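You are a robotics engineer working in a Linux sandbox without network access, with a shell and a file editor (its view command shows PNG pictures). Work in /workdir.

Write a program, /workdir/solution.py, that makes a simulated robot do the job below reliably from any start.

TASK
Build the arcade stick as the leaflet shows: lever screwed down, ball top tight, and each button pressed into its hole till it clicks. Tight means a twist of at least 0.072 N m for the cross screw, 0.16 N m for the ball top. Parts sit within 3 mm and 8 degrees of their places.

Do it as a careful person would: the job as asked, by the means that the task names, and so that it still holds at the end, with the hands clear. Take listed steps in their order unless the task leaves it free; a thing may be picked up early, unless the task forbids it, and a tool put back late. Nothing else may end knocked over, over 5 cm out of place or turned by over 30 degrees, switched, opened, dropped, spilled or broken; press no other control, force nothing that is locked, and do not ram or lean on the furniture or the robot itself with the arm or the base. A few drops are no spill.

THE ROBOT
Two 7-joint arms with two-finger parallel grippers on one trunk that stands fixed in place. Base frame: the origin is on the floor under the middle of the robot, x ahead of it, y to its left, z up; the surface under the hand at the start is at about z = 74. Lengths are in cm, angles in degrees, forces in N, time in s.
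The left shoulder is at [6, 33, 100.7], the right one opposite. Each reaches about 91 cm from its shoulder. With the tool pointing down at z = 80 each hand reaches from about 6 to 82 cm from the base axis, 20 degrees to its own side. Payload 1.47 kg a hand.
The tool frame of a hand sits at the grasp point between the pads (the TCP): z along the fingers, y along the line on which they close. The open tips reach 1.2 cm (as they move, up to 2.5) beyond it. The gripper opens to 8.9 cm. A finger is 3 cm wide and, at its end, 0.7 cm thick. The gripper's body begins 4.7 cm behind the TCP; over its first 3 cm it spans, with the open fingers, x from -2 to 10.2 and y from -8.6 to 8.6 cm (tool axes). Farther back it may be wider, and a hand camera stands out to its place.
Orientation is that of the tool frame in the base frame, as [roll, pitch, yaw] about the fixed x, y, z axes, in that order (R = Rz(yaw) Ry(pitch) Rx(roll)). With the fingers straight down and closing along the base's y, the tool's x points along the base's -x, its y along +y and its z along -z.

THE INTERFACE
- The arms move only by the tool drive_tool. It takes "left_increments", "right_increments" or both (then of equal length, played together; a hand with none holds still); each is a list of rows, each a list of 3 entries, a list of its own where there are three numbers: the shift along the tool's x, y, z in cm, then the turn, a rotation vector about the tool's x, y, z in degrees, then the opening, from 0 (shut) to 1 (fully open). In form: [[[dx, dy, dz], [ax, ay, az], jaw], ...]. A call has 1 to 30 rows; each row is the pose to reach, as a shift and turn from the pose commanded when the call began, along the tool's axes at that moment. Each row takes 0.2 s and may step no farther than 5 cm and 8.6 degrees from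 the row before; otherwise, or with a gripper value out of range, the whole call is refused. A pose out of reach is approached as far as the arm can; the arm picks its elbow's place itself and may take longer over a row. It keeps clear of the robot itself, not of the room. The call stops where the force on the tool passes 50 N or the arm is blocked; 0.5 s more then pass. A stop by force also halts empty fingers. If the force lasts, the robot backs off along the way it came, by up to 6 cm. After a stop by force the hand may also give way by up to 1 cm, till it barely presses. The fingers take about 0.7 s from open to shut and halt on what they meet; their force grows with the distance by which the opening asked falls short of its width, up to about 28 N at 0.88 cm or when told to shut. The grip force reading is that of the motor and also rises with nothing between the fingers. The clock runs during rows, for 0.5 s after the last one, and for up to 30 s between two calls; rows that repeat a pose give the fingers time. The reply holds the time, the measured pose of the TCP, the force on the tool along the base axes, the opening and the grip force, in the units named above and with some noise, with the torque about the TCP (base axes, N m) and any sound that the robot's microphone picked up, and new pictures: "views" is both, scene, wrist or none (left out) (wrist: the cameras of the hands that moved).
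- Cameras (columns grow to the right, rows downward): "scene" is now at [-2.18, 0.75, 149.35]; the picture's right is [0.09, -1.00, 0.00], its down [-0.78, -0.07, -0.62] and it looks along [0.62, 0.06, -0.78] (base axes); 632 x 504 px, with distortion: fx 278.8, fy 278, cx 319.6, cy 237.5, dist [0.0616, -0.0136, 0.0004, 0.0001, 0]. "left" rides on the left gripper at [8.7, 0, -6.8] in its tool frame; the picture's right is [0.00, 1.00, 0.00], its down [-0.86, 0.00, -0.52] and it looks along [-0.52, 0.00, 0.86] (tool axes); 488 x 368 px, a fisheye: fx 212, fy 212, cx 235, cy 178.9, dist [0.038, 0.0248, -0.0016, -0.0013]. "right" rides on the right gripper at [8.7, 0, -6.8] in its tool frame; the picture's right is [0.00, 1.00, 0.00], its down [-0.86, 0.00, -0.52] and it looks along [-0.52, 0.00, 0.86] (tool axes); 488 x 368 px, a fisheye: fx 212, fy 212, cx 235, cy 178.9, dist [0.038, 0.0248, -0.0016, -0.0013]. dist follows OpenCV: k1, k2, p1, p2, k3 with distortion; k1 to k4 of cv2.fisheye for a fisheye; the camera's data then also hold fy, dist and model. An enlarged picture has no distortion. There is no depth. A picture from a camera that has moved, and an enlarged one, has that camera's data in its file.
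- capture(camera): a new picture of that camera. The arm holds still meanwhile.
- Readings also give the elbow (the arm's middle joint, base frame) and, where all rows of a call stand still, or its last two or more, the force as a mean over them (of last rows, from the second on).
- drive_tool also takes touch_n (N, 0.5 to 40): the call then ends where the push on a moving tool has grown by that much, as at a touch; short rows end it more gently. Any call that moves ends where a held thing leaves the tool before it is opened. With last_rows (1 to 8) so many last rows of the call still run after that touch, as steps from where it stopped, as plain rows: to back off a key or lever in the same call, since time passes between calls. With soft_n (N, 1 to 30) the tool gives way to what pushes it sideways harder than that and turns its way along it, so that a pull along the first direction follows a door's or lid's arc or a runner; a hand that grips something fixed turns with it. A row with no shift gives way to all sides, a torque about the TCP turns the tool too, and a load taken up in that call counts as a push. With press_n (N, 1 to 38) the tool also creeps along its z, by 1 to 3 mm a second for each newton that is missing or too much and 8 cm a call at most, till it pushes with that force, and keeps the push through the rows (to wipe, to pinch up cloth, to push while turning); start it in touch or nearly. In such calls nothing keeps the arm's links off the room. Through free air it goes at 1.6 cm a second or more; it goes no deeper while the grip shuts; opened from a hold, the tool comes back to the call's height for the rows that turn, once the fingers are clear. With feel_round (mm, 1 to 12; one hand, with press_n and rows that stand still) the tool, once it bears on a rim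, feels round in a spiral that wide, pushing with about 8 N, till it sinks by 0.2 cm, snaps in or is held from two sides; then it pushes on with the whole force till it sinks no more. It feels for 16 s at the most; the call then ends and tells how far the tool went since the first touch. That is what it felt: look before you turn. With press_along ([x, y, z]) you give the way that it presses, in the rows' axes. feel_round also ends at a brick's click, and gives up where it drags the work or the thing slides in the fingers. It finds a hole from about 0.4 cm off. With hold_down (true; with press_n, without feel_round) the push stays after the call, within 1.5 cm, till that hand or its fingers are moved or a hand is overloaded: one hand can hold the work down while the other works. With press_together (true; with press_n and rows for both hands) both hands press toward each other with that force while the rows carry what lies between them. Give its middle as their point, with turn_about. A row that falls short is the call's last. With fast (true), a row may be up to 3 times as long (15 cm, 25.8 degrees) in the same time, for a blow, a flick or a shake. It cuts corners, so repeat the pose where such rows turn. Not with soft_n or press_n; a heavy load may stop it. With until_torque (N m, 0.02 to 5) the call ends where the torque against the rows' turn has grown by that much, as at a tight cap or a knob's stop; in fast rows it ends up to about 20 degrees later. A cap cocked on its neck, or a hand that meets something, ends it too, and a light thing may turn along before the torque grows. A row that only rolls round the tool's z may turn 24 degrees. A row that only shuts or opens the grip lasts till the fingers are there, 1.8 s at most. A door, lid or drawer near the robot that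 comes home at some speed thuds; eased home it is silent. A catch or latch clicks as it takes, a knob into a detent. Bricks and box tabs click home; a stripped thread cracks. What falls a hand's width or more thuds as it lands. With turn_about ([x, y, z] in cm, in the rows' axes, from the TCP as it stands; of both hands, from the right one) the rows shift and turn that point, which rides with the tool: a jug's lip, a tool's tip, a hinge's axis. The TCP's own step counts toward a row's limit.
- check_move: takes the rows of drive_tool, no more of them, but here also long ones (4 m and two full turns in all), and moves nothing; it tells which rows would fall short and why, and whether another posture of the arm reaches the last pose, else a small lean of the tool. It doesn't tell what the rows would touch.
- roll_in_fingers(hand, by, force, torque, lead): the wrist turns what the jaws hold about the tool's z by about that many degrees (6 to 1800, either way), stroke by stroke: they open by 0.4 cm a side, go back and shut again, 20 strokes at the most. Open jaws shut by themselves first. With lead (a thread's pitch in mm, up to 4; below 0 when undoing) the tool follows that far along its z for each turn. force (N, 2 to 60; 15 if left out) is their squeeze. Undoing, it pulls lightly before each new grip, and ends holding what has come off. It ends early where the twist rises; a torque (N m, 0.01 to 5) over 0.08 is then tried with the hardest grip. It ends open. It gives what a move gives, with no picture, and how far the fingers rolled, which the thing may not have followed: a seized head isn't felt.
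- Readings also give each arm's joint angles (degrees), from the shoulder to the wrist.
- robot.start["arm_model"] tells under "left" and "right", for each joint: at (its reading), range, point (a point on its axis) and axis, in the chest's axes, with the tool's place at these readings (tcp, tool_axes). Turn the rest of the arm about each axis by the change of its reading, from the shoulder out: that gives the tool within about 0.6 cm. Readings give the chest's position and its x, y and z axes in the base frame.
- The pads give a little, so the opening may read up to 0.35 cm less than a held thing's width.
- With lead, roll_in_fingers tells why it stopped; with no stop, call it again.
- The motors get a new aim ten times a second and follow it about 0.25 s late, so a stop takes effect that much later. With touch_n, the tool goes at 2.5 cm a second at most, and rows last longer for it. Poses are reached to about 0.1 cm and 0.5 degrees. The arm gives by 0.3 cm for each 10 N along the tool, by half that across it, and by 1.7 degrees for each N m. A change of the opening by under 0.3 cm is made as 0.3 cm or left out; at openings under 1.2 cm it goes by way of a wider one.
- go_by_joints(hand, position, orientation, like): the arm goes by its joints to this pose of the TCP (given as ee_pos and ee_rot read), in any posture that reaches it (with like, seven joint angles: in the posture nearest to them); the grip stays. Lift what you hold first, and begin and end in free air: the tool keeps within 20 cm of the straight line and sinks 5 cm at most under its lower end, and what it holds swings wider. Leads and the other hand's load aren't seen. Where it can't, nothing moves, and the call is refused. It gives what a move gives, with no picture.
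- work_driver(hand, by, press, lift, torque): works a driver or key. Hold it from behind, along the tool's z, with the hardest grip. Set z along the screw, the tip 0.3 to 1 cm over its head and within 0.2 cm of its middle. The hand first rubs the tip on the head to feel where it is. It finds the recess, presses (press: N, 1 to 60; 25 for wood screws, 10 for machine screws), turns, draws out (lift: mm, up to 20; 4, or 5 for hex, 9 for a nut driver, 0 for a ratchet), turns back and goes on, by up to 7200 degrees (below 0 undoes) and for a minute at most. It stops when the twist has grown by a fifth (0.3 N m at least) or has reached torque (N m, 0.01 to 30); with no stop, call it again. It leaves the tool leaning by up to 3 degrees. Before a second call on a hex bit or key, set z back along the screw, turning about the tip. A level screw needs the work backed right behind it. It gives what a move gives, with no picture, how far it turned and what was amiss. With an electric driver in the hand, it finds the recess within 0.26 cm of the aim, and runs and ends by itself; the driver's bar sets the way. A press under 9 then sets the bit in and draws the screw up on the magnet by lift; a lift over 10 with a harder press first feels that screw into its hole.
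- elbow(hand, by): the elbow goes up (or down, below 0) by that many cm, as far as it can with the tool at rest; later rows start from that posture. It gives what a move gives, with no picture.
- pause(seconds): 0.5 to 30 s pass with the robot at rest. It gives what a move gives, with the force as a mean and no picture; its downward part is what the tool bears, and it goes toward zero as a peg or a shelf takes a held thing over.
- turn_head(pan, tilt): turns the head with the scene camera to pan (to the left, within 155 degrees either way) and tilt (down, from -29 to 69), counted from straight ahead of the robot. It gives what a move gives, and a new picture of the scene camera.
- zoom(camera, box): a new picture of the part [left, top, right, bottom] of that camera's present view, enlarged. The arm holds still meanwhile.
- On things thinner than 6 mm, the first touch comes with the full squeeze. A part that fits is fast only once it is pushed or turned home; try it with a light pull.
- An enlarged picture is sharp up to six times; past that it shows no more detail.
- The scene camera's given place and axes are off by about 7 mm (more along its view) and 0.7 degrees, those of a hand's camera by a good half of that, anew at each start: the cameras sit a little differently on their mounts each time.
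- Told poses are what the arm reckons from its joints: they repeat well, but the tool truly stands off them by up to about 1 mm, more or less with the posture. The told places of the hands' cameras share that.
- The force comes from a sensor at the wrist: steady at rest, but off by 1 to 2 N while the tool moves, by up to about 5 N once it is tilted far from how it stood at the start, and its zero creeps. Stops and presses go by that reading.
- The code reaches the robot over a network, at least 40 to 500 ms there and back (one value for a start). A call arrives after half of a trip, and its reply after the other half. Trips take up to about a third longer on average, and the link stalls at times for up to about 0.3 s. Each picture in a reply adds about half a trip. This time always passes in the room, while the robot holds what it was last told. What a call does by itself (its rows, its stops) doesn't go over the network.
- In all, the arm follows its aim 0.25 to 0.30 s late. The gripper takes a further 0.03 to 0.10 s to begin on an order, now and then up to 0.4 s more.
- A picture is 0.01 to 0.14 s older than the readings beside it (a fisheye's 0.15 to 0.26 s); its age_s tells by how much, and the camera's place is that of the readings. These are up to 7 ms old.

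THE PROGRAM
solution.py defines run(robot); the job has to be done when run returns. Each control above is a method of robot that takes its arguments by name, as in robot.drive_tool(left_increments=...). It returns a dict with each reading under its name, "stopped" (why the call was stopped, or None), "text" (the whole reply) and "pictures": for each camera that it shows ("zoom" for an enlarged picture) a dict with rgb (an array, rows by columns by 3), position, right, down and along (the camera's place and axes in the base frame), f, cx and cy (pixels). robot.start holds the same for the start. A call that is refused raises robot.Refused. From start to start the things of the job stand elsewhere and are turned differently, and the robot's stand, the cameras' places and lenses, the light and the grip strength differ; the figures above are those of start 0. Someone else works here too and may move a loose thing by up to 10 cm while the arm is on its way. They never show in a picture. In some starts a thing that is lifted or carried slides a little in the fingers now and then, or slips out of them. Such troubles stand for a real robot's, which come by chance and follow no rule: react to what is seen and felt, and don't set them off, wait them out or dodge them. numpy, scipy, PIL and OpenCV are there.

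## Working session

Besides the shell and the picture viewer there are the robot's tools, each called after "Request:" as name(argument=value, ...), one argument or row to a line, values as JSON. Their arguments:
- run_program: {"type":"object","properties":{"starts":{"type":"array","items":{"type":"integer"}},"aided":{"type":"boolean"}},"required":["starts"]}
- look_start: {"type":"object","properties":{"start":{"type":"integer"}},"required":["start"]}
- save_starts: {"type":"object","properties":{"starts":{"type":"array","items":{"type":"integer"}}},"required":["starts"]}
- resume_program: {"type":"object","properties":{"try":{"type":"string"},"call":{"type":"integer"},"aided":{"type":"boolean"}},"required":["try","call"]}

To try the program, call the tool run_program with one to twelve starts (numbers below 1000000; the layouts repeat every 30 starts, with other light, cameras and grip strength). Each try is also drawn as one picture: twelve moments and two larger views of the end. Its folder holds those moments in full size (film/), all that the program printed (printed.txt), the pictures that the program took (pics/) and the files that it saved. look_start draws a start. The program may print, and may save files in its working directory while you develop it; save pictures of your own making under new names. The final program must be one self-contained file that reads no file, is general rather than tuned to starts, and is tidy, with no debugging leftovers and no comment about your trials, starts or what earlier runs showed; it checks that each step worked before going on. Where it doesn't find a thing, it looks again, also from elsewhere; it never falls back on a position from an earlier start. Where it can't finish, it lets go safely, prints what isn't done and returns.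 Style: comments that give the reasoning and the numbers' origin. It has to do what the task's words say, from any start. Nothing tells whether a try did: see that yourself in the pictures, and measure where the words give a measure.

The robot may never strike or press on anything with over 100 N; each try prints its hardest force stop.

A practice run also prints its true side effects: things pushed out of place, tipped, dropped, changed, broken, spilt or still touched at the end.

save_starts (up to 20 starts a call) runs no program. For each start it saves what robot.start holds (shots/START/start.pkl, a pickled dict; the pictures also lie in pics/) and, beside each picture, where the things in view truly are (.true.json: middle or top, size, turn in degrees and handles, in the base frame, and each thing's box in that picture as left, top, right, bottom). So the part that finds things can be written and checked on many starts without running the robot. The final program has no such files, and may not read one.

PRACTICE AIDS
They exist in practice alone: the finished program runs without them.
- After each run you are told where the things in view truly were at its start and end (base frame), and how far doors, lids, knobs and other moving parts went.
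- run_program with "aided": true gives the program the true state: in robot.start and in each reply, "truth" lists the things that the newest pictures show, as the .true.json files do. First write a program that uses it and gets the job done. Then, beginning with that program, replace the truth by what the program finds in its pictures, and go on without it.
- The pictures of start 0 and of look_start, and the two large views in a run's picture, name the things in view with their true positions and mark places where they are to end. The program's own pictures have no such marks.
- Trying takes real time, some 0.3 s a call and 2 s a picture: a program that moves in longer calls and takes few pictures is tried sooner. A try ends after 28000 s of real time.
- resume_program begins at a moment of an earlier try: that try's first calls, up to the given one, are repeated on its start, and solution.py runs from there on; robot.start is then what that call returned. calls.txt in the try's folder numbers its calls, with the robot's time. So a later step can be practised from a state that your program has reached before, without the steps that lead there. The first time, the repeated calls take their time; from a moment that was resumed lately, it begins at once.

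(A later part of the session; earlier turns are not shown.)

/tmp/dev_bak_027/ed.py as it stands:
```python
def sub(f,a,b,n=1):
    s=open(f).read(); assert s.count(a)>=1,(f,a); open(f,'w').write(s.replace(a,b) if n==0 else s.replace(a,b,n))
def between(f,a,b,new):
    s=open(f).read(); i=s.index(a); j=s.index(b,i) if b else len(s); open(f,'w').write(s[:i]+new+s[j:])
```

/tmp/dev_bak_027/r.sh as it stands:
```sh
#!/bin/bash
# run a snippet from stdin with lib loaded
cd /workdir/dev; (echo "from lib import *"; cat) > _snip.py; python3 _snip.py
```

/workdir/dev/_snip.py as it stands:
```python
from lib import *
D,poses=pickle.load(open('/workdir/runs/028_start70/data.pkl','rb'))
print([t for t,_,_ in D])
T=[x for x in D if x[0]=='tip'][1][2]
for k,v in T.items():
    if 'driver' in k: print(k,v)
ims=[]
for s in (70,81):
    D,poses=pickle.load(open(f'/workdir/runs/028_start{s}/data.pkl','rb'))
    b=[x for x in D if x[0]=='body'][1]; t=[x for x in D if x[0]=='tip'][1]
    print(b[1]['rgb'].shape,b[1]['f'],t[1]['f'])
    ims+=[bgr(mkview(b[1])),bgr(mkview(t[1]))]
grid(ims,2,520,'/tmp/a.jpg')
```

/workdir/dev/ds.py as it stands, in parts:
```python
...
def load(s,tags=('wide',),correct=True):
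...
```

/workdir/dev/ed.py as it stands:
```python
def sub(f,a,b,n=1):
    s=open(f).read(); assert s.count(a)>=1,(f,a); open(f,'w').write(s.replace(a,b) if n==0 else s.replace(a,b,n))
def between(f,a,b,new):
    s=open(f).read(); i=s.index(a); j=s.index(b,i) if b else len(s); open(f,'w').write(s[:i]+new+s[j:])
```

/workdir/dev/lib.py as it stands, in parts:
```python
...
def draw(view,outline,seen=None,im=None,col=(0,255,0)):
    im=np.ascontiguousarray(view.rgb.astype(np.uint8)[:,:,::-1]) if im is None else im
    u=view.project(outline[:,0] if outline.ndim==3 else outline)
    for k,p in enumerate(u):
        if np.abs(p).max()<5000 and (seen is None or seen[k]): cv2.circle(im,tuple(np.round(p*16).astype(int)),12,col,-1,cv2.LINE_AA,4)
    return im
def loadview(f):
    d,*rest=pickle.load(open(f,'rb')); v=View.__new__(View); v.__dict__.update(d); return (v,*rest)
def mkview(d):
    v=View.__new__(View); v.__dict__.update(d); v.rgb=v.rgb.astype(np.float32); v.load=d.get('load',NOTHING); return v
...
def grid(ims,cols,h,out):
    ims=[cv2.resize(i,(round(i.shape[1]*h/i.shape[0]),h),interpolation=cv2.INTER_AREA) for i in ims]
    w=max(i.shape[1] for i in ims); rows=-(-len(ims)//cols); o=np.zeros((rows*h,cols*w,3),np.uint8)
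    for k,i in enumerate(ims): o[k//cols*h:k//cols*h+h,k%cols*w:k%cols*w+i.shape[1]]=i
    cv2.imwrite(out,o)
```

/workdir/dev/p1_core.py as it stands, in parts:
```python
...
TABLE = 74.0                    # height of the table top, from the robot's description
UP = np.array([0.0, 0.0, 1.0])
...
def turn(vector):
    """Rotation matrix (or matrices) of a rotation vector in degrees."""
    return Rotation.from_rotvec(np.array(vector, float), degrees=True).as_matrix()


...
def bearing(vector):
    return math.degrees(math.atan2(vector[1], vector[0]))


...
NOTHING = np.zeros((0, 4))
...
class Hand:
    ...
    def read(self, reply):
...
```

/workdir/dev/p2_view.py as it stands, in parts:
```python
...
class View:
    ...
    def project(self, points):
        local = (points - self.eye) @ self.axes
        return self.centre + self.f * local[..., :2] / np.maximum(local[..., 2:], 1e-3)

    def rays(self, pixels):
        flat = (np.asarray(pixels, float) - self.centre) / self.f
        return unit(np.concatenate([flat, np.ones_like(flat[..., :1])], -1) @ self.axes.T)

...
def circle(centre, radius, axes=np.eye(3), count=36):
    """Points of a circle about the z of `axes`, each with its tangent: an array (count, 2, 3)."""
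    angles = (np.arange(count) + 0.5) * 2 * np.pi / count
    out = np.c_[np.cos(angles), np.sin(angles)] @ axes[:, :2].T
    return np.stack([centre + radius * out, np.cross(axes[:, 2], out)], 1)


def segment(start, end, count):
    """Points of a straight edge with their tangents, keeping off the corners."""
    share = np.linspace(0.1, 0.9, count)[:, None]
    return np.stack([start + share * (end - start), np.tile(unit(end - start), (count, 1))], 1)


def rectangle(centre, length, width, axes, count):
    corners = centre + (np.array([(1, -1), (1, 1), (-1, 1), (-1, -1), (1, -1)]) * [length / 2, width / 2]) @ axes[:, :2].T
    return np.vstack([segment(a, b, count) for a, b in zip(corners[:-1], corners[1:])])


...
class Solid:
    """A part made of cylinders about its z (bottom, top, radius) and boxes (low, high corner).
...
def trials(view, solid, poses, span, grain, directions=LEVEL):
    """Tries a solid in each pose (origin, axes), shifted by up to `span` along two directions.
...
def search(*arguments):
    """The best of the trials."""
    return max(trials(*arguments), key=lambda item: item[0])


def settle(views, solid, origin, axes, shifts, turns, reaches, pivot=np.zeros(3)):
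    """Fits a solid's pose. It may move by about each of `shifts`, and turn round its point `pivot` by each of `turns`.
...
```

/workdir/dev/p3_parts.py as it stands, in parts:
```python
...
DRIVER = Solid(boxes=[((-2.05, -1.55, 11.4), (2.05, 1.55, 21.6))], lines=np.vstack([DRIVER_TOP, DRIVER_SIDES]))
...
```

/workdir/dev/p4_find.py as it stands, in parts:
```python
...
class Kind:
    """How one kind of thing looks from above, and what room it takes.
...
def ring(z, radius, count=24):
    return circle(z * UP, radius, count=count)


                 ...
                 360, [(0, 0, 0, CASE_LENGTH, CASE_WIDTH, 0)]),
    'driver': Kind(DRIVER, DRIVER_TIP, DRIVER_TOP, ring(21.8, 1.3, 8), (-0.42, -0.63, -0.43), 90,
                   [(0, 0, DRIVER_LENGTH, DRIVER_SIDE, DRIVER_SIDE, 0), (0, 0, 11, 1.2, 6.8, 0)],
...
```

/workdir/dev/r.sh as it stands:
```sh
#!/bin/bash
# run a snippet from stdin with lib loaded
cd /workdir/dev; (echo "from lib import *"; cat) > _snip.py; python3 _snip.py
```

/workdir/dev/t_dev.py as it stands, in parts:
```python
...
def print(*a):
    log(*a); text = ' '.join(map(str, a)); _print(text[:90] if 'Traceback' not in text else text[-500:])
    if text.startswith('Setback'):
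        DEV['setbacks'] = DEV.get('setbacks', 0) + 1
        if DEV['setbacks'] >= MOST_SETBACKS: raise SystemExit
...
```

View /tmp/a.jpg

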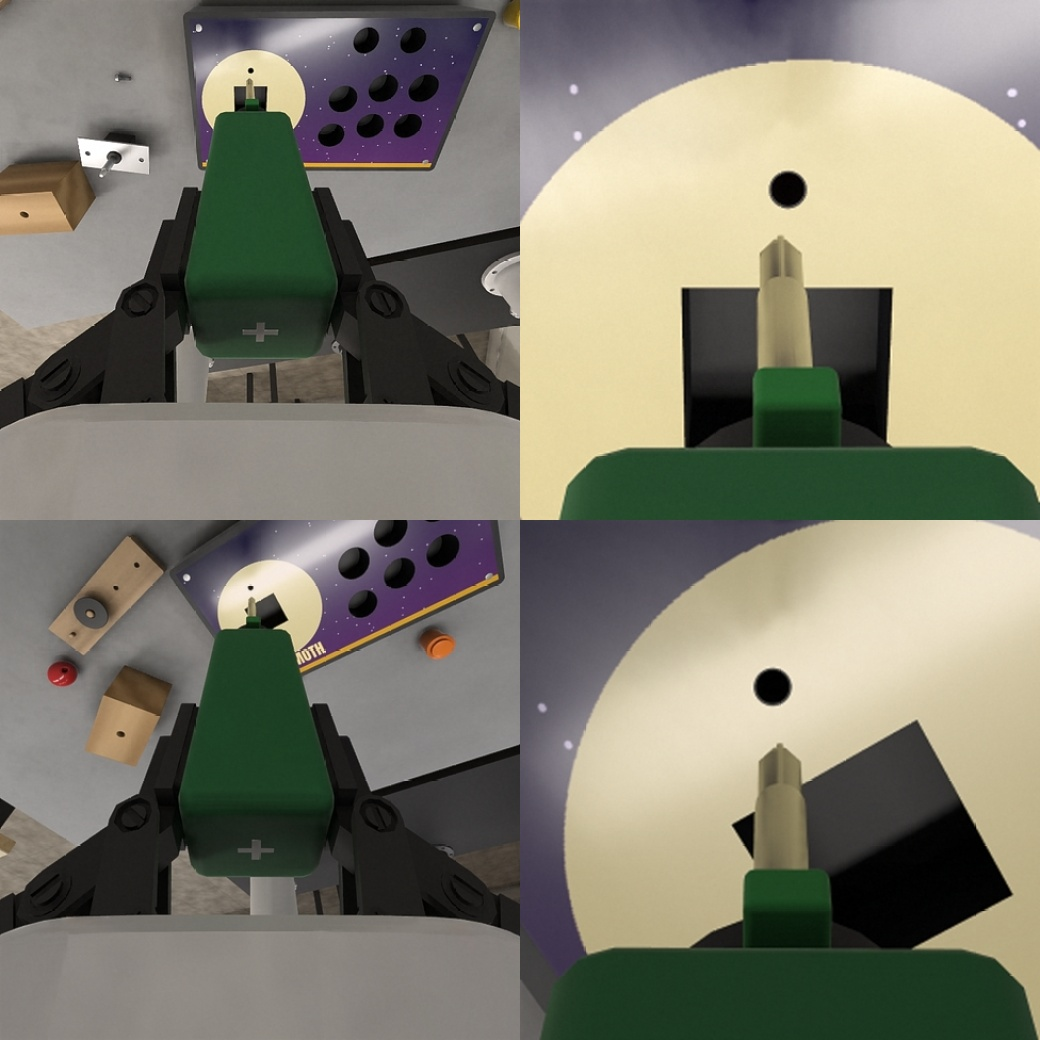

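```bash
cd /workdir/dev; ./r.sh <<'E'
# measure geometry in the tip views given the true tip and the tool's axes (driver upright in the hand)
for s in (70,75,81):
    D,poses=pickle.load(open(f'/workdir/runs/028_start{s}/data.pkl','rb'))
    for (tag,d,T) in D:
        if tag!='tip': continue
        v=mkview(d); p,A,w=v.tool
        sh=T.get('electric cross screwdriver shaft'); b=T['electric cross screwdriver']
        eye=(v.eye-p)@A
        g=(v.rgb[...,1]-v.rgb[...,0]>15)&(v.rgb[...,1]-v.rgb[...,2]>10)
        # body's lower edge: first row where green is wide
        wd=g.sum(1); r=np.argmax(wd>200); r2=np.argmax(wd>40)
        cols=np.flatnonzero(g[r+50]) if r+50<488 else np.flatnonzero(g[-1]); c2=np.flatnonzero(g[r2+25])
        def slope(px): 
            ray=v.rays(px)@A; return ray[:2]/ray[2]
        e=slope([cols.mean(),r-.5]); e2=slope([c2.mean(),r2-.5])
        print(s,'eye',eye,'tip',(np.array(sh['pivot'])-p)@A,'axis',np.array(sh['axis'])@A,'centre',(np.array(b['centre'])-p)@A,'edge x at z8.2',eye[:2]+e*(8.2-eye[2]),'bar',eye[:2]+e2*(10.5-eye[2]))
E
```

```text
70 eye [ 8.792 -0.432 -6.807] tip [ 0.192  0.01  19.65 ] axis [-0.011  0.003 -1.   ] centre [0.069 0.036 4.35 ] edge x at z8.2 [1.981 0.01 ] bar [1.81  0.029]
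70 eye [ 8.772 -0.424 -6.828] tip [ 0.167  0.043 19.71 ] axis [-0.008 -0.002 -1.   ] centre [0.005 0.029 4.41 ] edge x at z8.2 [1.962 0.033] bar [1.794 0.036]
70 eye [ 8.821 -0.424 -6.813] tip [ 0.11  0.04 19.69] axis [-0.014  0.001 -1.   ] centre [-0.031  0.052  4.39 ] edge x at z8.2 [2.004 0.019] bar [1.843 0.03 ]
70 eye [ 8.778 -0.392 -6.797] tip [ 0.118  0.089 19.66 ] axis [-0.011  0.002 -1.   ] centre [-0.037  0.002  4.36 ] edge x at z8.2 [1.969 0.064] bar [1.797 0.079]
70 eye [ 8.796 -0.433 -6.828] tip [ 0.118  0.046 19.681] axis [-0.006 -0.003 -1.   ] centre [-0.073  0.047  4.38 ] edge x at z8.2 [1.973 0.01 ] bar [1.804 0.021]
75 eye [ 8.833  0.098 -7.362] tip [ 0.146 -0.068 19.69 ] axis [-0.01   0.003 -1.   ] centre [ 0.051 -0.037  4.39 ] edge x at z8.2 [ 2.032 -0.002] bar [1.866 0.002]
75 eye [ 8.851  0.106 -7.413] tip [ 0.105  0.018 19.64 ] axis [-0.007 -0.002 -1.   ] centre [-0.002 -0.009  4.34 ] edge x at z8.2 [2.019 0.021] bar [1.857 0.027]
75 eye [ 8.879  0.098 -7.407] tip [ 0.047  0.013 19.63 ] axis [-0.003  0.005 -1.   ] centre [0.021 0.045 4.33 ] edge x at z8.2 [2.051 0.019] bar [1.898 0.018]
81 eye [ 8.567 -0.212 -6.844] tip [ 0.045  0.003 28.19 ] axis [-0.007 -0.006 -1.   ] centre [-0.052  0.031  4.39 ] edge x at z8.2 [ 1.976 -0.038] bar [ 1.819 -0.029]
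81 eye [ 8.591 -0.15  -6.854] tip [-18.508 -16.826  27.7  ] axis [-0.007  0.01  -1.   ] centre [0.001 0.075 4.42 ] edge x at z8.2 [1.956 0.012] bar [1.807 0.023]
81 eye [ 8.578 -0.168 -6.849] tip [-12.992 -28.172  27.447] axis [-0.005  0.008 -1.   ] centre [0.027 0.041 4.39 ] edge x at z8.2 [ 1.97  -0.017] bar [ 1.812 -0.011]
81 eye [ 8.56  -0.171 -6.819] tip [  2.918 -24.665  27.517] axis [-0.005  0.007 -1.   ] centre [-0.012  0.082  4.35 ] edge x at z8.2 [ 1.958 -0.002] bar [1.809 0.006]
81 eye [ 8.576 -0.162 -6.824] tip [-21.067 -32.499  25.274] axis [-0.007  0.012 -1.   ] centre [0.029 0.045 4.45 ] edge x at z8.2 [1.96  0.008] bar [1.799 0.016]
```

```bash
cd /workdir/dev; cat > /tmp/drv.py <<'E'
BODY_END = 11.4
BIT = Solid([(1.0, 2.6, 0.31), (2.8, 4.2, 0.34)], boxes=DRIVER.boxes,
            lines=np.vstack([segment(np.array([0.04 * x, 0, 0]), np.array([0.31 * x, 0, 0.9]), 6) for x in (-1, 1)]
                            + [segment(*np.array([(0.7, 1.93, BODY_END), (1.5, 1.93, BODY_END)]) * [x, y, 1], 8) for x in (-1, 1) for y in (-1, 1)]))
class Both:
    def __init__(s,d): s.d=d
    def outline(s,o,A,v,details=False): return s.d[id(v)].outline(o,A,v,details)
def measure(vb,vt,origin,axes):
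    p,A,w=vb.tool; along,across,down=A.T; pt=19.6*UP
    vb.load=vt.load=NOTHING
    _,origin,axes=search(vb,DRIVER,[(origin,axes)],1.0,0.06,np.array([across/6,UP]))
    poses=[(origin+(axes-t)@pt,t) for t in turn(np.outer(np.arange(-4,4.01,.1),across))@axes]
    sc,origin,axes=search(vt,BIT,poses,0.3,0.03,np.array([across,UP]))
    return settle([vb,vt],Both({id(vb):DRIVER,id(vt):BIT}),origin,axes,[.12*along,.05*across,.15*down],[1*across,.5*along],(.15,.1,.05),pt)+(sc,)
E
./r.sh <<'E'
exec(open('/tmp/drv.py').read())
rng=np.random.default_rng(0); ims=[]
for s in (70,75,81):
    D,poses=pickle.load(open(f'/workdir/runs/028_start{s}/data.pkl','rb'))
    D=[x for x in D if x[0]!='ball']
    for (_,dt,T),(_,db,_) in zip(D[::2],D[1::2]):
        vt,vb=mkview(dt),mkview(db); p,A,w=vb.tool; out=[]
        for k in range(5):
            ax=A@turn([0,rng.uniform(-1.8,1.8)*(k>0),0])@np.array([[0,1,0],[1,0,0],[0,0,-1.]])
            o=p+A@[0,0,rng.uniform(-.7,.7)*(k>0)]-ax@(19.6*UP)
            o,ax,q,sc=measure(vb,vt,o,ax); out.append(np.r_[(o-p)@A,q,sc])
        out=np.array(out); sh=T['electric cross screwdriver shaft']
        print(s,out.mean(0),np.ptp(out,axis=0)[:3],'true',(np.array(sh['pivot'])-p)@A if s!=81 else '', 'top',(o+22*ax[:,2]-p)@A)
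        if len(ims)<8 and s!=75:
            ims.append(draw(vt,*BIT.outline(o,ax,vt,True)[:2],col=(0,0,255))[150:,80:-80])
grid(ims,4,340,'/tmp/a.jpg')
E
```

```text
70 [ 0.182  0.004 19.484  0.818  0.687] [0.061 0.001 0.182] true [ 0.182  0.013 19.65 ] top [-0.042 -0.008 -2.37 ]
70 [ 0.177  0.006 19.505  0.88   0.777] [0.065 0.001 0.192] true [ 0.167  0.043 19.71 ] top [ 0.051  0.002 -2.57 ]
70 [ 0.236 -0.012 19.51   0.739  0.662] [0.059 0.001 0.164] true [ 0.117  0.047 19.69 ] top [ 0.012  0.016 -2.392]
70 [ 0.187  0.054 19.46   0.861  0.727] [0.001 0.    0.003] true [ 0.118  0.089 19.66 ] top [ 0.044  0.034 -2.539]
70 [ 0.185 -0.014 19.521  0.844  0.728] [0.055 0.001 0.16 ] true [ 0.125  0.052 19.681] top [-0.01   0.012 -2.415]
75 [ 0.289  0.009 19.477  0.837  0.682] [0.009 0.001 0.005] true [ 0.146 -0.068 19.69 ] top [ 0.059  0.008 -2.522]
75 [ 0.247  0.044 19.525  0.877  0.736] [0.066 0.    0.19 ] true [ 0.105  0.018 19.65 ] top [ 0.095  0.02  -2.588]
75 [ 0.261  0.03  19.56   0.868  0.738] [0.075 0.001 0.179] true [ 0.047  0.013 19.63 ] top [ 0.033  0.022 -2.403]
81 [ 0.217 -0.052 19.533  0.847  0.73 ] [0.232 0.002 0.231] true  top [-0.029 -0.048 -2.647]
81 [ 0.158 -0.022 19.556  0.868  0.784] [0.001 0.    0.001] true  top [-0.008  0.018 -2.443]
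81 [-0.14  -0.041 19.746  0.675  0.707] [0.198 0.007 0.188] true  top [ 0.079  0.005 -2.327]
81 [ 0.182 -0.028 19.457  0.818  0.761] [0.052 0.    0.165] true  top [ 0.047 -0.008 -2.575]
81 [ 0.17  -0.016 19.469  0.851  0.744] [0.059 0.001 0.187] true  top [-0.024  0.005 -2.424]
```

```bash
cd /workdir/dev; ./r.sh <<'E'
exec(open('/tmp/drv.py').read())
ims=[]
for s,i in ((70,1),(75,1),(81,0)):
    D,poses=pickle.load(open(f'/workdir/runs/028_start{s}/data.pkl','rb'))
    D=[x for x in D if x[0]!='ball']
    (_,dt,T),(_,db,_)=D[2*i],D[2*i+1]
    vt,vb=mkview(dt),mkview(db); p,A,w=vb.tool; vb.load=vt.load=NOTHING
    ax=A@turn([0,.4,0])@np.array([[0,1,0],[1,0,0],[0,0,-1.]])
    o=p+A@[0.13,0.02,19.67]
    im=cv2.resize(bgr(vb),None,fx=3,fy=3,interpolation=cv2.INTER_CUBIC); out,seen,_=DRIVER.outline(o,ax,vb,True)
    im=np.clip(im*1.8,0,255).astype(np.uint8)
    for q in vb.project(out[seen,0]): cv2.circle(im,tuple(np.round((q+.5)*3-.5).astype(int)),2,(0,0,255),-1)
    ims.append(im[240:1100,450:1020])
    ims.append(draw(vt,*BIT.outline(o,ax,vt,True)[:2],col=(0,0,255))[130:,126:-126])
grid(ims[::2]+ims[1::2],3,520,'/tmp/a.jpg')
E
```

```text
(no output)
```

View /tmp/a.jpg

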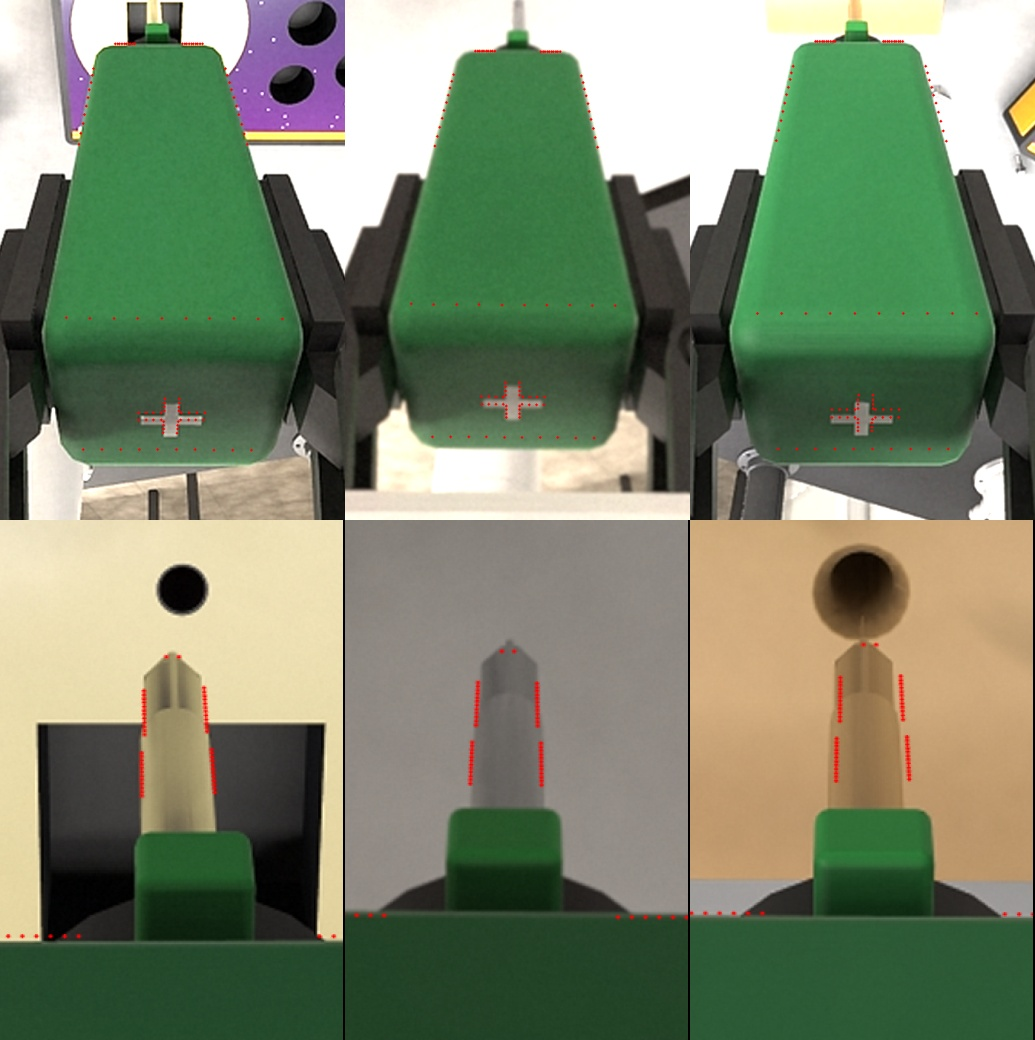

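```bash
cd /workdir/dev; cat > /tmp/drv.py <<'E'
def mirrored(edges, count):
    return np.vstack([segment(*np.array(edge) * [x, y, 1], count) for x in (-1, 1) for y in (-1, 1) for edge in edges])
def build(ey=1.93,cz=22.05,sx=2.06):
    global BODY,BIT
    CROSS=np.vstack([segment(turn(a * UP) @ [0.12, y, cz], turn(a * UP) @ [0.6, y, cz], 4) for a in (0, 90, 180, 270) for y in (-0.12, 0.12)])
    box=[((-2.0, -1.55, 11.4), (2.0, 1.55, 21.6))]
    BODY=Solid(boxes=box,lines=np.vstack([CROSS,mirrored([((sx, 1.6, 12), (sx, 1.6, 17))],10)]))
    BIT=Solid(boxes=box,lines=np.vstack([mirrored([((0.7, ey, 11.4), (1.4, ey, 11.4))],8),
        *[segment(*np.array(edge)*[x,1,1],8) for x in (-1,1) for edge in (((0.02,0,0),(0.3,0,0.85)),((0.3,0,0.85),(0.3,0,2.4)),((0.34,0,2.8),(0.34,0,4.2)))]]))
build()
class Both:
    def __init__(s,d): s.d=d
    def outline(s,o,A,v,details=False): return s.d[id(v)].outline(o,A,v,details)
def measure(vb,vt,origin,axes):
    p,A,w=vb.tool; along,across,down=A.T; pt=19.6*UP
    vb.load=vt.load=NOTHING
    _,origin,axes=search(vb,BODY,[(origin,axes)],1.0,0.04,np.array([across/6,UP]))
    poses=[(origin+(axes-t)@pt,t) for t in turn(np.outer(np.arange(-4,4.01,.1),across))@axes]
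    sc,origin,axes=search(vt,BIT,poses,0.24,0.03,np.array([across,UP]))
    return settle([vb,vt],Both({id(vb):BODY,id(vt):BIT}),origin,axes,[.12*along,.05*across,.15*down],[1*across,.5*along],(.15,.1,.05),pt)+(sc,)
def test(n=4,show=True):
    rng=np.random.default_rng(0); E=[]
    for s in (70,75,81):
        D,poses=pickle.load(open(f'/workdir/runs/028_start{s}/data.pkl','rb'))
        D=[x for x in D if x[0]!='ball']
        for (_,dt,T),(_,db,_) in zip(D[::2],D[1::2]):
            vt,vb=mkview(dt),mkview(db); p,A,w=vb.tool; out=[]
            for k in range(n):
                ax=A@turn([0,rng.uniform(-2.5,2.5)*(k>0),0])@np.array([[0,1,0],[1,0,0],[0,0,-1.]])
                o=p+A@[0,0,rng.uniform(-.7,.7)*(k>0)]-ax@(19.6*UP)
                o,ax,q,sc=measure(vb,vt,o,ax); out.append(np.r_[(o-p)@A,q,sc])
            out=np.array(out); sh=T['electric cross screwdriver shaft']; cz=((np.array(T['electric cross screwdriver']['centre'])-p)@A)[2]+15.3
            if show: print(s,out.mean(0),np.ptp(out,axis=0)[:3],'true',(np.array(sh['pivot'])-p)@A if s!=81 else round(cz,2), 'top',(o+22*ax[:,2]-p)@A)
            E.append([out[0,0]-(((np.array(sh['pivot'])-p)@A)[0] if s!=81 else np.nan),out[0,2]-cz,out[0,3]])
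    return np.nanmean(E,0),np.nanstd(E,0)
E
./r.sh <<'E'
exec(open('/tmp/drv.py').read())
print(test())
for ey in (1.88,1.91):
    for sx in (2.03,2.06,2.09):
        build(ey,22.05,sx); print(ey,sx,test(1,False))
E
```

```text
70 [ 0.213  0.002 19.529  0.888  0.705] [0.055 0.002 0.156] true [ 0.182  0.013 19.65 ] top [-0.003 -0.019 -2.509]
70 [ 0.227  0.004 19.469  0.918  0.79 ] [0.001 0.    0.004] true [ 0.167  0.043 19.71 ] top [-0.     0.005 -2.528]
70 [ 0.239 -0.01  19.585  0.942  0.721] [0.049 0.001 0.145] true [ 0.117  0.047 19.69 ] top [-0.018  0.016 -2.378]
70 [ 0.211  0.053 19.496  0.903  0.745] [0.    0.    0.001] true [ 0.118  0.089 19.66 ] top [-0.004  0.036 -2.502]
70 [ 0.205 -0.014 19.563  0.972  0.751] [0.048 0.001 0.142] true [ 0.125  0.052 19.681] top [ 0.033  0.002 -2.543]
75 [ 0.293  0.008 19.5    0.86   0.676] [0.001 0.    0.002] true [ 0.146 -0.068 19.69 ] top [ 0.038  0.007 -2.498]
75 [ 0.277  0.042 19.53   0.953  0.744] [0.058 0.    0.176] true [ 0.105  0.018 19.65 ] top [ 0.055  0.02  -2.556]
75 [ 0.271  0.029 19.61   1.     0.752] [0. 0. 0.] true [ 0.047  0.013 19.63 ] top [ 0.005  0.022 -2.388]
81 [ 0.264 -0.053 19.445  0.864  0.732] [0.001 0.    0.003] true 19.69 top [ 0.009 -0.045 -2.554]
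81 [ 0.19  -0.02  19.574  1.     0.796] [0. 0. 0.] true 19.72 top [-0.045  0.018 -2.425]
81 [ 0.222 -0.055 19.515  0.927  0.729] [0.055 0.001 0.165] true 19.69 top [-0.063  0.002 -2.401]
81 [ 0.22  -0.029 19.457  0.879  0.774] [0.    0.    0.002] true 19.65 top [ 0.002 -0.005 -2.543]
81 [ 0.207 -0.017 19.479  0.909  0.755] [0.05  0.    0.151] true 19.75 top [-0.062  0.005 -2.406]
(array([ 0.118, -0.176,  0.916]), array([0.062, 0.079, 0.055]))
1.88 2.03 (array([ 0.074, -0.047,  0.944]), array([0.071, 0.082, 0.046]))
1.88 2.06 (array([ 0.074, -0.028,  0.936]), array([0.071, 0.083, 0.046]))
1.88 2.09 (array([ 0.08 , -0.036,  0.942]), array([0.074, 0.087, 0.042]))
1.91 2.03 (array([ 0.111, -0.139,  0.958]), array([0.055, 0.076, 0.051]))
1.91 2.06 (array([ 0.11 , -0.12 ,  0.967]), array([0.055, 0.067, 0.045]))
1.91 2.09 (array([ 0.103, -0.102,  0.97 ]), array([0.063, 0.053, 0.045]))
```

```bash
cd /workdir/dev; python3 - <<'E'
from ed import *
sub('/tmp/drv.py',"CROSS=np.vstack([segment(turn(a * UP) @ [0.12, y, cz], turn(a * UP) @ [0.6, y, cz], 4) for a in (0, 90, 180, 270) for y in (-0.12, 0.12)])",
"CROSS=np.vstack([segment(*(np.array([(0.12, -0.12*side, cz), (0.6, -0.12*side, cz)])@turn(a*UP))[::side], 4) for a in (0, 90, 180, 270) for side in (-1, 1)])")
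sub('/tmp/drv.py',"(sx, 1.6, 17))],10)]))","(sx, 1.6, 17))],10)]),rising=np.r_[-np.ones(32),np.zeros(40)])")
sub('/tmp/drv.py',"ey=1.93,cz=22.05,sx=2.06","ey=1.89,cz=22.05,sx=2.07")
E
./r.sh <<'E'
exec(open('/tmp/drv.py').read())
print(test())
for ey in (1.87,1.91):
    for sx in (2.04,2.09):
        build(ey,22.05,sx); print(ey,sx,test(1,False))
E
```

```text
70 [ 0.185  0.003 19.609  0.991  0.708] [0.    0.    0.002] true [ 0.182  0.013 19.65 ] top [ 0.004 -0.01  -2.39 ]
70 [ 0.184  0.004 19.598  0.989  0.795] [0.001 0.    0.003] true [ 0.167  0.043 19.71 ] top [ 0.001  0.018 -2.402]
70 [ 0.241 -0.01  19.583  0.966  0.719] [0.    0.    0.001] true [ 0.117  0.047 19.69 ] top [ 0.068  0.013 -2.417]
70 [ 0.175  0.054 19.607  1.     0.748] [0.    0.    0.002] true [ 0.118  0.089 19.66 ] top [ 0.007  0.044 -2.393]
70 [ 0.208 -0.015 19.559  1.     0.752] [0.    0.    0.002] true [ 0.125  0.052 19.681] top [ 0.047  0.01  -2.441]
75 [ 0.242  0.007 19.655  0.983  0.679] [0.    0.    0.001] true [ 0.146 -0.068 19.69 ] top [ 0.029  0.005 -2.343]
75 [ 0.265  0.042 19.57   0.991  0.746] [0.    0.    0.001] true [ 0.105  0.018 19.65 ] top [ 0.061  0.019 -2.429]
75 [ 0.288  0.029 19.563  1.     0.752] [0. 0. 0.] true [ 0.047  0.013 19.63 ] top [ 0.098  0.025 -2.436]
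81 [ 0.227 -0.053 19.563  0.974  0.74 ] [0.    0.    0.001] true 19.69 top [ 0.017 -0.042 -2.437]
81 [ 0.205 -0.02  19.534  0.983  0.794] [0.    0.    0.001] true 19.72 top [ 0.041  0.016 -2.465]
81 [ 0.205 -0.055 19.569  0.983  0.737] [0.001 0.    0.004] true 19.69 top [ 0.018  0.001 -2.429]
81 [ 0.185 -0.029 19.566  0.991  0.776] [0.    0.    0.001] true 19.65 top [ 0.015 -0.003 -2.434]
81 [ 0.184 -0.018 19.552  1.     0.756] [0.    0.    0.001] true 19.75 top [ 0.027  0.003 -2.448]
(array([ 0.097, -0.103,  0.989]), array([0.073, 0.049, 0.01 ]))
1.87 2.04 (array([ 0.105, -0.129,  0.981]), array([0.073, 0.048, 0.013]))
1.87 2.09 (array([ 0.093, -0.103,  0.969]), array([0.075, 0.088, 0.048]))
1.91 2.04 (array([ 0.091, -0.089,  0.991]), array([0.072, 0.048, 0.009]))
1.91 2.09 (array([ 0.09 , -0.079,  0.989]), array([0.072, 0.048, 0.01 ]))
```

```bash
cd /workdir; grep -h -A0 "work_driver" runs/02[5-7]*/log.txt | cut -c1-330 | head -30; grep -h "seat \(first\|second\)" runs/027*/log.txt | cut -c1-120 | head -12
```

```text
[252 469s] work_driver | the twist has grown | click 0.0 | []
--
[262 562s] work_driver | the bit has left its recess | None 0.0 | []
--
[272 663s] work_driver | the bit has found no recess | None 0.0 | []
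--
[282 743s] work_driver | the bit has found no recess | None 0.0 | []
--
[292 824s] work_driver | the bit has found no recess | None 0.0 | []
--
[302 854s] work_driver | it turns freely and follows no thread | None 0.0 | []
--
[365 983s] work_driver | the twist has grown | click 0.0 | []
--
[252 452s] work_driver | the twist has grown | click 0.0 | []
--
[262 486s] work_driver | the twist has grown | click 0.0 | []
--
[242 505s] work_driver | the twist has grown | click 0.0 | []
--
[252 543s] work_driver | the twist has grown | click 0.0 | []
--
[220 432s] work_driver | the twist has grown | click 0.0 | []
--
[230 466s] work_driver | the twist has grown | click 0.0 | []
--
[253 554s] work_driver | the twist has grown | click 0.0 | []
--
[263 587s] work_driver | the twist has grown | click 0.0 | []
--
[201 376s]  seat first screw 0.44 #21 q 0.68 err [-0.12  0.01 -0.05] tilt 0.0/0
[236 422s]  seat second screw 0.5 #27 q 0.66 err [-0.09 -0.04  0.03] tilt 0.0/0
[184 324s]  seat first screw 0.39 #21 q 0.64 err [-0.14  0.09 -0.14] tilt 0.0/0
[236 408s]  seat second screw 0.47 #30 q 0.72 err [-0.08  0.08 -0.03] tilt 0.0/0
[191 391s]  seat first screw 0.39 #22 q 0.67 err [-0.1   0.03 -0.06] tilt 0.0/0
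[226 452s]  seat second screw 0.45 #28 q 0.67 err [ 0.02 -0.02  0.01] tilt 0.0/0
[169 331s]  seat first screw 0.43 #18 q 0.78 err [-0.04  0.04 -0.1 ] tilt 0.0/0
[204 382s]  seat second screw 0.52 #24 q 0.77 err [-0.02 -0.01  0.03] tilt 0.0/0
[179 386s]  seat first screw 0.48 #20 q 0.64 err [ 0.08 -0.04  0.07] tilt 0.0/0
[236 499s]  seat second screw 0.54 #29 q 0.64 err [ 0.15 -0.04  0.1 ] tilt 0.0/0
[267 586s]  seat first screw 0.46 #24 q 0.71 err [-0.03 -0.01 -0.02] tilt 0.0/0
[322 704s]  seat second screw 0.52 #33 q 0.70 err [-0.04 -0.01  0.07] tilt 0.0/0
```

```bash
cd /workdir; grep -n "work_driver" runs/027*66/log.txt runs/027*67/log.txt | cut -c1-200; sed -n '/STEP drive_screw first/,/STEP fit_washer/p' runs/027_start66/log.txt | cut -c1-190; sed -n '/STEP drive_screw second/,/STEP fit_washer/p' runs/027_start61/log.txt | cut -c1-190 | head -14
```

```text
runs/027_start66/log.txt:55:[253 554s] work_driver | the twist has grown | click 0.0 | []
runs/027_start66/log.txt:59:[263 587s] work_driver | the twist has grown | click 0.0 | []
runs/027_start66/log.txt:62:[273 623s] work_driver | the twist has grown | click 0.0 | []
runs/027_start66/log.txt:65:[283 652s] work_driver | the twist has grown | click 0.0 | []
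runs/027_start67/log.txt:63:[338 761s] work_driver | the twist has grown | click 0.0 | []
runs/027_start67/log.txt:67:[348 798s] work_driver | the twist has grown | click 0.0 | []
[236 499s] STEP drive_screw first screw (real 776)
[240 509s]  sight l driver #30 q 0.71 err [ 0.04 -0.02  0.08] tilt 0.0/0 tip [-0.06 -0.02  0.08] yaw 0.2
[243 516s]  grip driver l lean 0 reach 42 w 4.2 at [47.02 25.15 94.26]
[247 523s]  held driver #31 q 0.80 hold [-0.05  0.05 -0.03] z [ 0.    0.01 -1.  ] err [ 0.06 -0.09  0.14] tilt 0.2/1 tip [-0.12 -0.14  0.14] yaw 0.0
[250 526s]  sight l case #32 q 0.98 err [ 0.03 -0.11 -0.03] tilt 0.0/0 yaw -0.4
[253 554s] work_driver | the twist has grown | click 0.0 | []
[254 555s] STEP drive_screw second screw (real 897)
[257 559s]  held driver #33 q 0.80 hold [-0.05  0.02  0.42] z [-0.01 -0.   -1.  ] err [ 0.07 -0.06  0.27] tilt 0.8/0 tip [ 0.11 -0.23  0.27] yaw 0.5
[260 562s]  sight l case #34 q 1.00 err [ 0.03 -0.11 -0.09] tilt 0.0/0 yaw -0.7
[263 587s] work_driver | the twist has grown | click 0.0 | []
[267 591s]  held driver #35 q 0.79 hold [-0.05  0.02  0.55] z [-0.01 -0.   -1.  ] err [ 0.11 -0.15  0.13] tilt 0.4/1 tip [ 0.04 -0.18  0.13] yaw -0.4
[270 594s]  sight l case #36 q 1.00 err [ 0.01 -0.1  -0.13] tilt 0.0/0 yaw -0.2
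[273 623s] work_driver | the twist has grown | click 0.0 | []
[277 627s]  held driver #37 q 0.80 hold [-0.07  0.05  0.55] z [-0.01 -0.   -1.  ] err [ 0.09 -0.06  0.11] tilt 0.0/0 tip [ 0.09 -0.26  0.11] yaw 0.0
[280 630s]  sight l case #38 q 1.00 err [ 0.01 -0.11 -0.15] tilt 0.0/0 yaw -0.2
[283 652s] work_driver | the twist has grown | click 0.0 | []
[284 654s] STEP put_driver_back (real 1134)
[287 659s]  held driver #39 q 0.83 hold [-0.1   0.    0.55] z [-0.01 -0.   -1.  ] err [ 0.09 -0.01  0.03] tilt 0.4/1 tip [ 0.13 -0.13  0.03] yaw 0.5
[290 662s]  sight l block #40 q 1.00 err [ 0.15 -0.14  0.01] tilt 0.0/0 yaw 0.1
[294 680s]   lower touch off [-0.   -0.03  0.16] F [-0.5  0.1 -2.4]
[296 684s] STEP fit_washer (real 1185)
[253 470s] STEP drive_screw second screw (real 739)
[256 474s]  held driver #31 q 0.83 hold [-0.04 -0.03  0.11] z [-0.04 -0.   -1.  ] err [ 0.15  0.02 -0.03] tilt 1.6/1 tip [ 0.68 -0.05 -0.02] yaw -0.1
[259 476s]  sight l case #32 q 0.91 err [-0.08 -0.   -0.05] tilt 0.0/0 yaw -0.2
[262 562s] work_driver | the bit has left its recess | None 0.0 | []
[266 565s]  held driver #33 q 0.87 hold [-0.05 -0.04  0.1 ] z [-0.04  0.   -1.  ] err [0.06 0.01 0.07] tilt 0.3/2 tip [ 0.71 -0.04  0.07] yaw 0.1
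[269 567s]  sight l case #34 q 0.92 err [-0.12  0.01 -0.06] tilt 0.0/0 yaw -0.2
[272 663s] work_driver | the bit has found no recess | None 0.0 | []
[276 666s]  held driver #35 q 0.74 hold [ 0.08 -0.02  0.61] z [-0.04  0.01 -1.  ] err [-0.09 -0.01 -0.09] tilt 0.5/3 tip [ 0.81 -0.08 -0.19] yaw -0.3
[279 669s]  sight l case #36 q 0.92 err [-0.11 -0.01 -0.07] tilt 0.0/0 yaw -0.2
[282 743s] work_driver | the bit has found no recess | None 0.0 | []
[286 747s]  held driver #37 q 0.75 hold [ 0.14 -0.    0.59] z [-0.04  0.01 -1.  ] err [-0.01 -0.05 -0.14] tilt 0.4/3 tip [ 0.97 -0.19 -0.14] yaw -0.0
[289 749s]  sight l case #38 q 0.92 err [-0.12 -0.01 -0.07] tilt 0.0/0 yaw -0.2
[292 824s] work_driver | the bit has found no recess | None 0.0 | []
[296 827s]  held driver #39 q 0.76 hold [ 0.27 -0.02  0.46] z [-0.    0.01 -1.  ] err [-0.    0.    0.04] tilt 2.4/4 tip [ 0.37  0.03 -0.04] yaw -0.2
```

```bash
cd /workdir/dev; python3 - <<'E'
from ed import *
between('p3_parts.py',"# The driver's frame lies at its tip","# The washer's frame",'''def mirrored(count, *edges):
    """Straight edges, each with its mirror images in x and y."""
    return np.vstack([segment(*np.array(edge) * [x, y, 1], count) for x in (-1, 1) for y in (-1, 1) for edge in edges])


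# The driver's frame lies at its tip, which stands 0.6 above the table in the block. Its bar lies along y.
DRIVER_TIP, DRIVER_LENGTH, DRIVER_SIDE = TABLE + 0.6, 22.1, 4.2
DRIVER_CROSS = np.vstack([segment(*(np.array([(x, -0.12 * side, DRIVER_LENGTH) for x in (0.12, 0.6)]) @ turn(a * UP))[::side], 4)
                          for a in (0, 90, 180, 270) for side in (-1, 1)])       # painted white on its top
DRIVER_TOP = np.vstack([rectangle(21.65 * UP, 4.12, 4.12, np.eye(3), 10), DRIVER_CROSS])
DRIVER_SIDES = mirrored(10, ((2.08, 1.6, 12), (2.08, 1.6, 17)), ((0.7, 1.91, 11.4), (1.4, 1.91, 11.4)))
DRIVER_BIT = mirrored(4, ((0.02, 0, 0), (0.3, 0, 0.85)), ((0.3, 0, 0.85), (0.3, 0, 2.4)), ((0.34, 0, 2.8), (0.34, 0, 4.2)))
DRIVER_BODY = [((-2.0, -1.55, 11.4), (2.0, 1.55, 21.6))]
DRIVER = Solid(boxes=DRIVER_BODY, lines=np.vstack([DRIVER_TOP, DRIVER_SIDES]))
HELD_DRIVER = Solid(boxes=DRIVER_BODY, lines=np.vstack([DRIVER_CROSS, DRIVER_SIDES, DRIVER_BIT]),
                    rising=np.r_[-np.ones(len(DRIVER_CROSS)), np.zeros(len(DRIVER_SIDES) + len(DRIVER_BIT))])


''')
E
cat >> /tmp/drv.py <<'E'
def measure(vb,vt,origin,axes):
    p,A,w=vb.tool; along,across,down=A.T; pt=19.6*UP
    vb.load=vt.load=NOTHING
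    for v,tilts,span,grain in ((vb,[0],1.5,.04),(vt,np.arange(-4,4.01,.1),.24,.03)):
        poses=[(origin+(axes-t)@pt,t) for t in turn(np.outer(tilts,across))@axes]
        sc,origin,axes=search(v,HELD_DRIVER,poses,span,grain,np.array([across/(6 if v is vb else 1),UP]))
    return settle([vb,vt],HELD_DRIVER,origin,axes,[.12*along,.05*across,.15*down],[1*across,.5*along],(.15,.1,.05),pt)+(sc,)
E
./r.sh <<'E'
exec(open('/tmp/drv.py').read())
print(test())
E
grep -n "Setback\|!!\|STEP place_button orange" -A1 /workdir/runs/027_start61/log.txt | tail -8 | cut -c1-200;  grep "sight . case" /workdir/runs/027_start61/log.txt | tail -1; ./r.sh <<'E'
import glob
f=sorted(glob.glob('/workdir/runs/027_start61/v*sight_case.pkl'))[-1]; v,o,A,o0,T=loadview(f); print(o,bearing(A[:,0]),(np.array([60.9,-10.7,79.2])-o)@A)
E
```

```text
70 [ 0.421 -0.014 19.641  0.848  0.337] [1.622 0.092 1.943] true [ 0.182  0.013 19.65 ] top [-0.076 -0.007 -2.304]
70 [ 0.202  0.004 19.544  0.93   0.4  ] [0.092 0.003 0.277] true [ 0.167  0.043 19.71 ] top [-0.078  0.021 -2.317]
70 [ 0.079 -0.013 19.778  0.886  0.374] [0.532 0.01  0.437] true [ 0.117  0.047 19.69 ] top [-0.009  0.016 -2.331]
70 [ 0.202  0.05  19.526  0.911  0.387] [0.22  0.016 0.66 ] true [ 0.118  0.089 19.66 ] top [-0.07   0.047 -2.308]
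70 [ 0.183 -0.016 19.632  0.975  0.385] [0.019 0.    0.059] true [ 0.125  0.052 19.681] top [-0.001  0.008 -2.411]
75 [ 0.14   0.005 19.964  0.923  0.376] [0.285 0.003 0.88 ] true [ 0.146 -0.068 19.69 ] top [-0.078 -0.009 -1.377]
75 [ 0.293  0.04  19.478  0.913  0.352] [0.232 0.002 0.719] true [ 0.105  0.018 19.65 ] top [-0.024  0.018 -2.333]
75 [ 0.193  0.027 19.854  0.937  0.375] [0.128 0.001 0.391] true [ 0.047  0.013 19.63 ] top [-0.187  0.018 -1.948]
81 [ 0.079 -0.051 20.027  0.872  0.41 ] [0.249 0.005 0.768] true 19.69 top [-0.063 -0.04  -2.348]
81 [ 0.192 -0.022 19.578  0.926  0.418] [0.057 0.    0.177] true 19.72 top [ 0.054  0.011 -2.554]
81 [ 0.179 -0.055 19.648  0.973  0.418] [0.001 0.    0.003] true 19.69 top [-0.053  0.002 -2.351]
81 [ 0.147 -0.031 19.681  0.793  0.332] [0.541 0.008 1.673] true 19.65 top [-0.168 -0.008 -3.008]
81 [ 0.263 -0.022 19.308  0.829  0.353] [0.214 0.004 0.665] true 19.75 top [-0.154  0.004 -3.019]
(array([ 0.068, -0.016,  0.98 ]), array([0.071, 0.049, 0.013]))
--
179:[669 1525s] !! drive_tool None snap
180:[670 1526s] STEP place_button orange (real 2737)
181-[675 1541s]  sight l orange #99 q 0.73 err [-0.02 -0.03 -0.  ] tilt 0.0/0
--
183:[680 1552s] !! drive_tool stopped in row 16 (left hand): the held thing left the tool; the commanded pose is now the measured one thud
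184:[680 1552s] Setback: the orange has slipped out of the fingers.
185-[680 1552s] END real 2759
[656 1502s]  sight r case #97 q 1.00 err [0.09 0.06 0.09] tilt 0.0/0 yaw 0.3
[48.117 12.009 79.288] -99.70660394644541 [20.228 16.429 -0.088]
```

```bash
cd /workdir/dev; python3 - <<'E'
from ed import *
between('p3_parts.py',"DRIVER_SIDES = mirrored","# The washer's frame",'''DRIVER_SIDES = mirrored(10, ((2.08, 1.6, 12), (2.08, 1.6, 17)))
DRIVER_CHIN = mirrored(8, ((0.7, 1.91, 11.4), (1.4, 1.91, 11.4)))       # the lower edge of its body
DRIVER_BIT = mirrored(4, ((0.02, 0, 0), (0.3, 0, 0.85)), ((0.3, 0, 0.85), (0.3, 0, 2.4)), ((0.34, 0, 2.8), (0.34, 0, 4.2)))


def driver_solid(*outlines):
    return Solid(boxes=[((-2.0, -1.55, 11.4), (2.0, 1.55, 21.6))], lines=np.vstack(outlines),
                 rising=np.concatenate([np.full(len(lines), -(lines is DRIVER_CROSS)) for lines in outlines]))


''')
sub('p3_parts.py',"DRIVER_TOP = np.vstack([rectangle(21.65 * UP, 4.12, 4.12, np.eye(3), 10), DRIVER_CROSS])","DRIVER_TOP = rectangle(21.65 * UP, 4.12, 4.12, np.eye(3), 10)")
sub('p4_find.py',"Kind(DRIVER, DRIVER_TIP, DRIVER_TOP, ring(21.8, 1.3, 8), (-0.42, -0.63, -0.43), 90,","Kind(driver_solid(DRIVER_TOP, DRIVER_CROSS, DRIVER_SIDES, DRIVER_CHIN), DRIVER_TIP,\n                   np.vstack([DRIVER_TOP, DRIVER_CROSS]), ring(21.8, 1.3, 8), (-0.42, -0.63, -0.43), 90,")
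E
cat > /tmp/drv2.py <<'E'
def measure(vb,vt,origin,axes):
    p,A,w=vb.tool; along,across,down=A.T; pt=19.6*UP
    vb.load=vt.load=NOTHING
    _,origin,axes=search(vb,driver_solid(DRIVER_CROSS,DRIVER_SIDES),[(origin,axes)],1.5,.04,np.array([across/8,UP]))
    poses=[(origin+(axes-t)@pt,t) for t in turn(np.outer(np.arange(-4,4.01,.1),across))@axes]
    sc,origin,axes=search(vt,driver_solid(DRIVER_CHIN,DRIVER_BIT),poses,.24,.03,np.array([across,UP]))
    return settle([vb,vt],driver_solid(DRIVER_CROSS,DRIVER_SIDES,DRIVER_CHIN,DRIVER_BIT),origin,axes,[.12*along,.05*across,.15*down],[1*across,.5*along],(.15,.1,.05),pt)+(sc,)
E
./r.sh <<'E'
s=open('/tmp/drv.py').read(); exec(s[s.index('def test'):s.rindex('def measure')]); exec(open('/tmp/drv2.py').read())
print(test(6))
E
```

```text
70 [ 0.269 -0.002 19.365  0.834  0.571] [0.219 0.01  0.658] true [ 0.182  0.013 19.65 ] top [-0.076 -0.007 -2.305]
70 [ 0.156  0.005 19.681  0.992  0.801] [0.001 0.    0.005] true [ 0.167  0.043 19.71 ] top [-0.076  0.021 -2.32 ]
70 [ 0.212 -0.011 19.67   0.983  0.721] [0.    0.    0.002] true [ 0.117  0.047 19.69 ] top [-0.011  0.017 -2.329]
70 [ 0.147  0.053 19.693  0.994  0.741] [0.    0.    0.002] true [ 0.118  0.089 19.66 ] top [-0.071  0.048 -2.307]
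70 [ 0.178 -0.015 19.647  0.994  0.747] [0.    0.    0.002] true [ 0.125  0.052 19.681] top [-0.035  0.013 -2.352]
75 [ 0.211  0.006 19.744  0.978  0.668] [0.001 0.    0.004] true [ 0.146 -0.068 19.69 ] top [-0.051  0.005 -2.254]
75 [ 0.233  0.04  19.666  0.994  0.742] [0.    0.    0.001] true [ 0.105  0.018 19.65 ] top [-0.024  0.018 -2.333]
75 [ 0.256  0.028 19.659  1.     0.744] [0.    0.    0.001] true [ 0.047  0.013 19.63 ] top [ 0.011  0.024 -2.34 ]
81 [ 0.201 -0.053 19.65   0.983  0.714] [0.    0.    0.002] true 19.69 top [-0.062 -0.04  -2.349]
81 [ 0.178 -0.022 19.622  0.956  0.788] [0.    0.    0.002] true 19.72 top [-0.038  0.019 -2.376]
81 [ 0.178 -0.055 19.65   0.978  0.722] [0.001 0.    0.003] true 19.69 top [-0.055  0.003 -2.349]
81 [ 0.157 -0.031 19.652  0.989  0.767] [0.    0.    0.002] true 19.65 top [-0.063 -0.001 -2.347]
81 [ 0.156 -0.02  19.64   0.994  0.749] [0.    0.    0.001] true 19.75 top [-0.054  0.005 -2.359]
(array([ 0.068, -0.015,  0.985]), array([0.071, 0.049, 0.012]))
```

```bash
cd /workdir/dev; ./r.sh <<'E'
D,poses=pickle.load(open(f'/workdir/runs/028_start70/data.pkl','rb'))
D=[x for x in D if x[0]!='ball']
for i in (0,1):
  vt,vb=mkview(D[2*i][1]),mkview(D[2*i+1][1]); p,A,w=vb.tool; along,across,down=A.T; vb.load=vt.load=NOTHING
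  for tilt in (0,2.5):
    ax=A@turn([0,tilt,0])@np.array([[0,1,0],[1,0,0],[0,0,-1.]])
    for name,S in (('both',driver_solid(DRIVER_CROSS,DRIVER_SIDES)),('cross',driver_solid(DRIVER_CROSS))):
        zs=np.arange(-1.2,1.21,.1)
        sc=[s for s,_,_ in trials(vb,S,[(p+A@[0,0,z]-ax@(19.6*UP),ax) for z in zs],.04,.04,np.array([across,UP]))]
        print(i,tilt,name,np.round(np.array(sc)*100).astype(int))
E
```

```text
0 0 both [61 56 57 56 52 60 63 54 48 50 49 50 62 64 53 40 42 41 38 37 41 47 48 47 42]
0 0 cross [36 32 37 36 32 43 48 34 23 27 25 27 46 50 31 11 13 12  7  5 11 21 23 23 14]
0 2.5 both [72 55 56 56 53 52 59 55 46 50 51 45 54 62 54 44 38 38 34 34 34 39 43 44 41]
0 2.5 cross [ 0 31 38 40 35 34 44 37 26 31 31 21 36 50 38 20 13 12  7  6  7 16 23 24 22]
1 0 both [44 37 40 40 38 39 44 42 32 36 36 49 56 55 40 34 35 36 29 30 35 40 42 41 37]
1 0 cross [26 18 21 24 22 25 32 26 15 20 19 37 51 50 28 13 13 12  6  5 12 18 22 21 15]
1 2.5 both [54 43 33 31 34 32 41 40 31 33 33 34 42 52 38 34 32 30 26 26 26 30 35 35 33]
1 2.5 cross [ 0 27 18 18 23 19 35 33 21 21 22 23 36 55 31 21 13 11  7  5  5 12 22 22 18]
```

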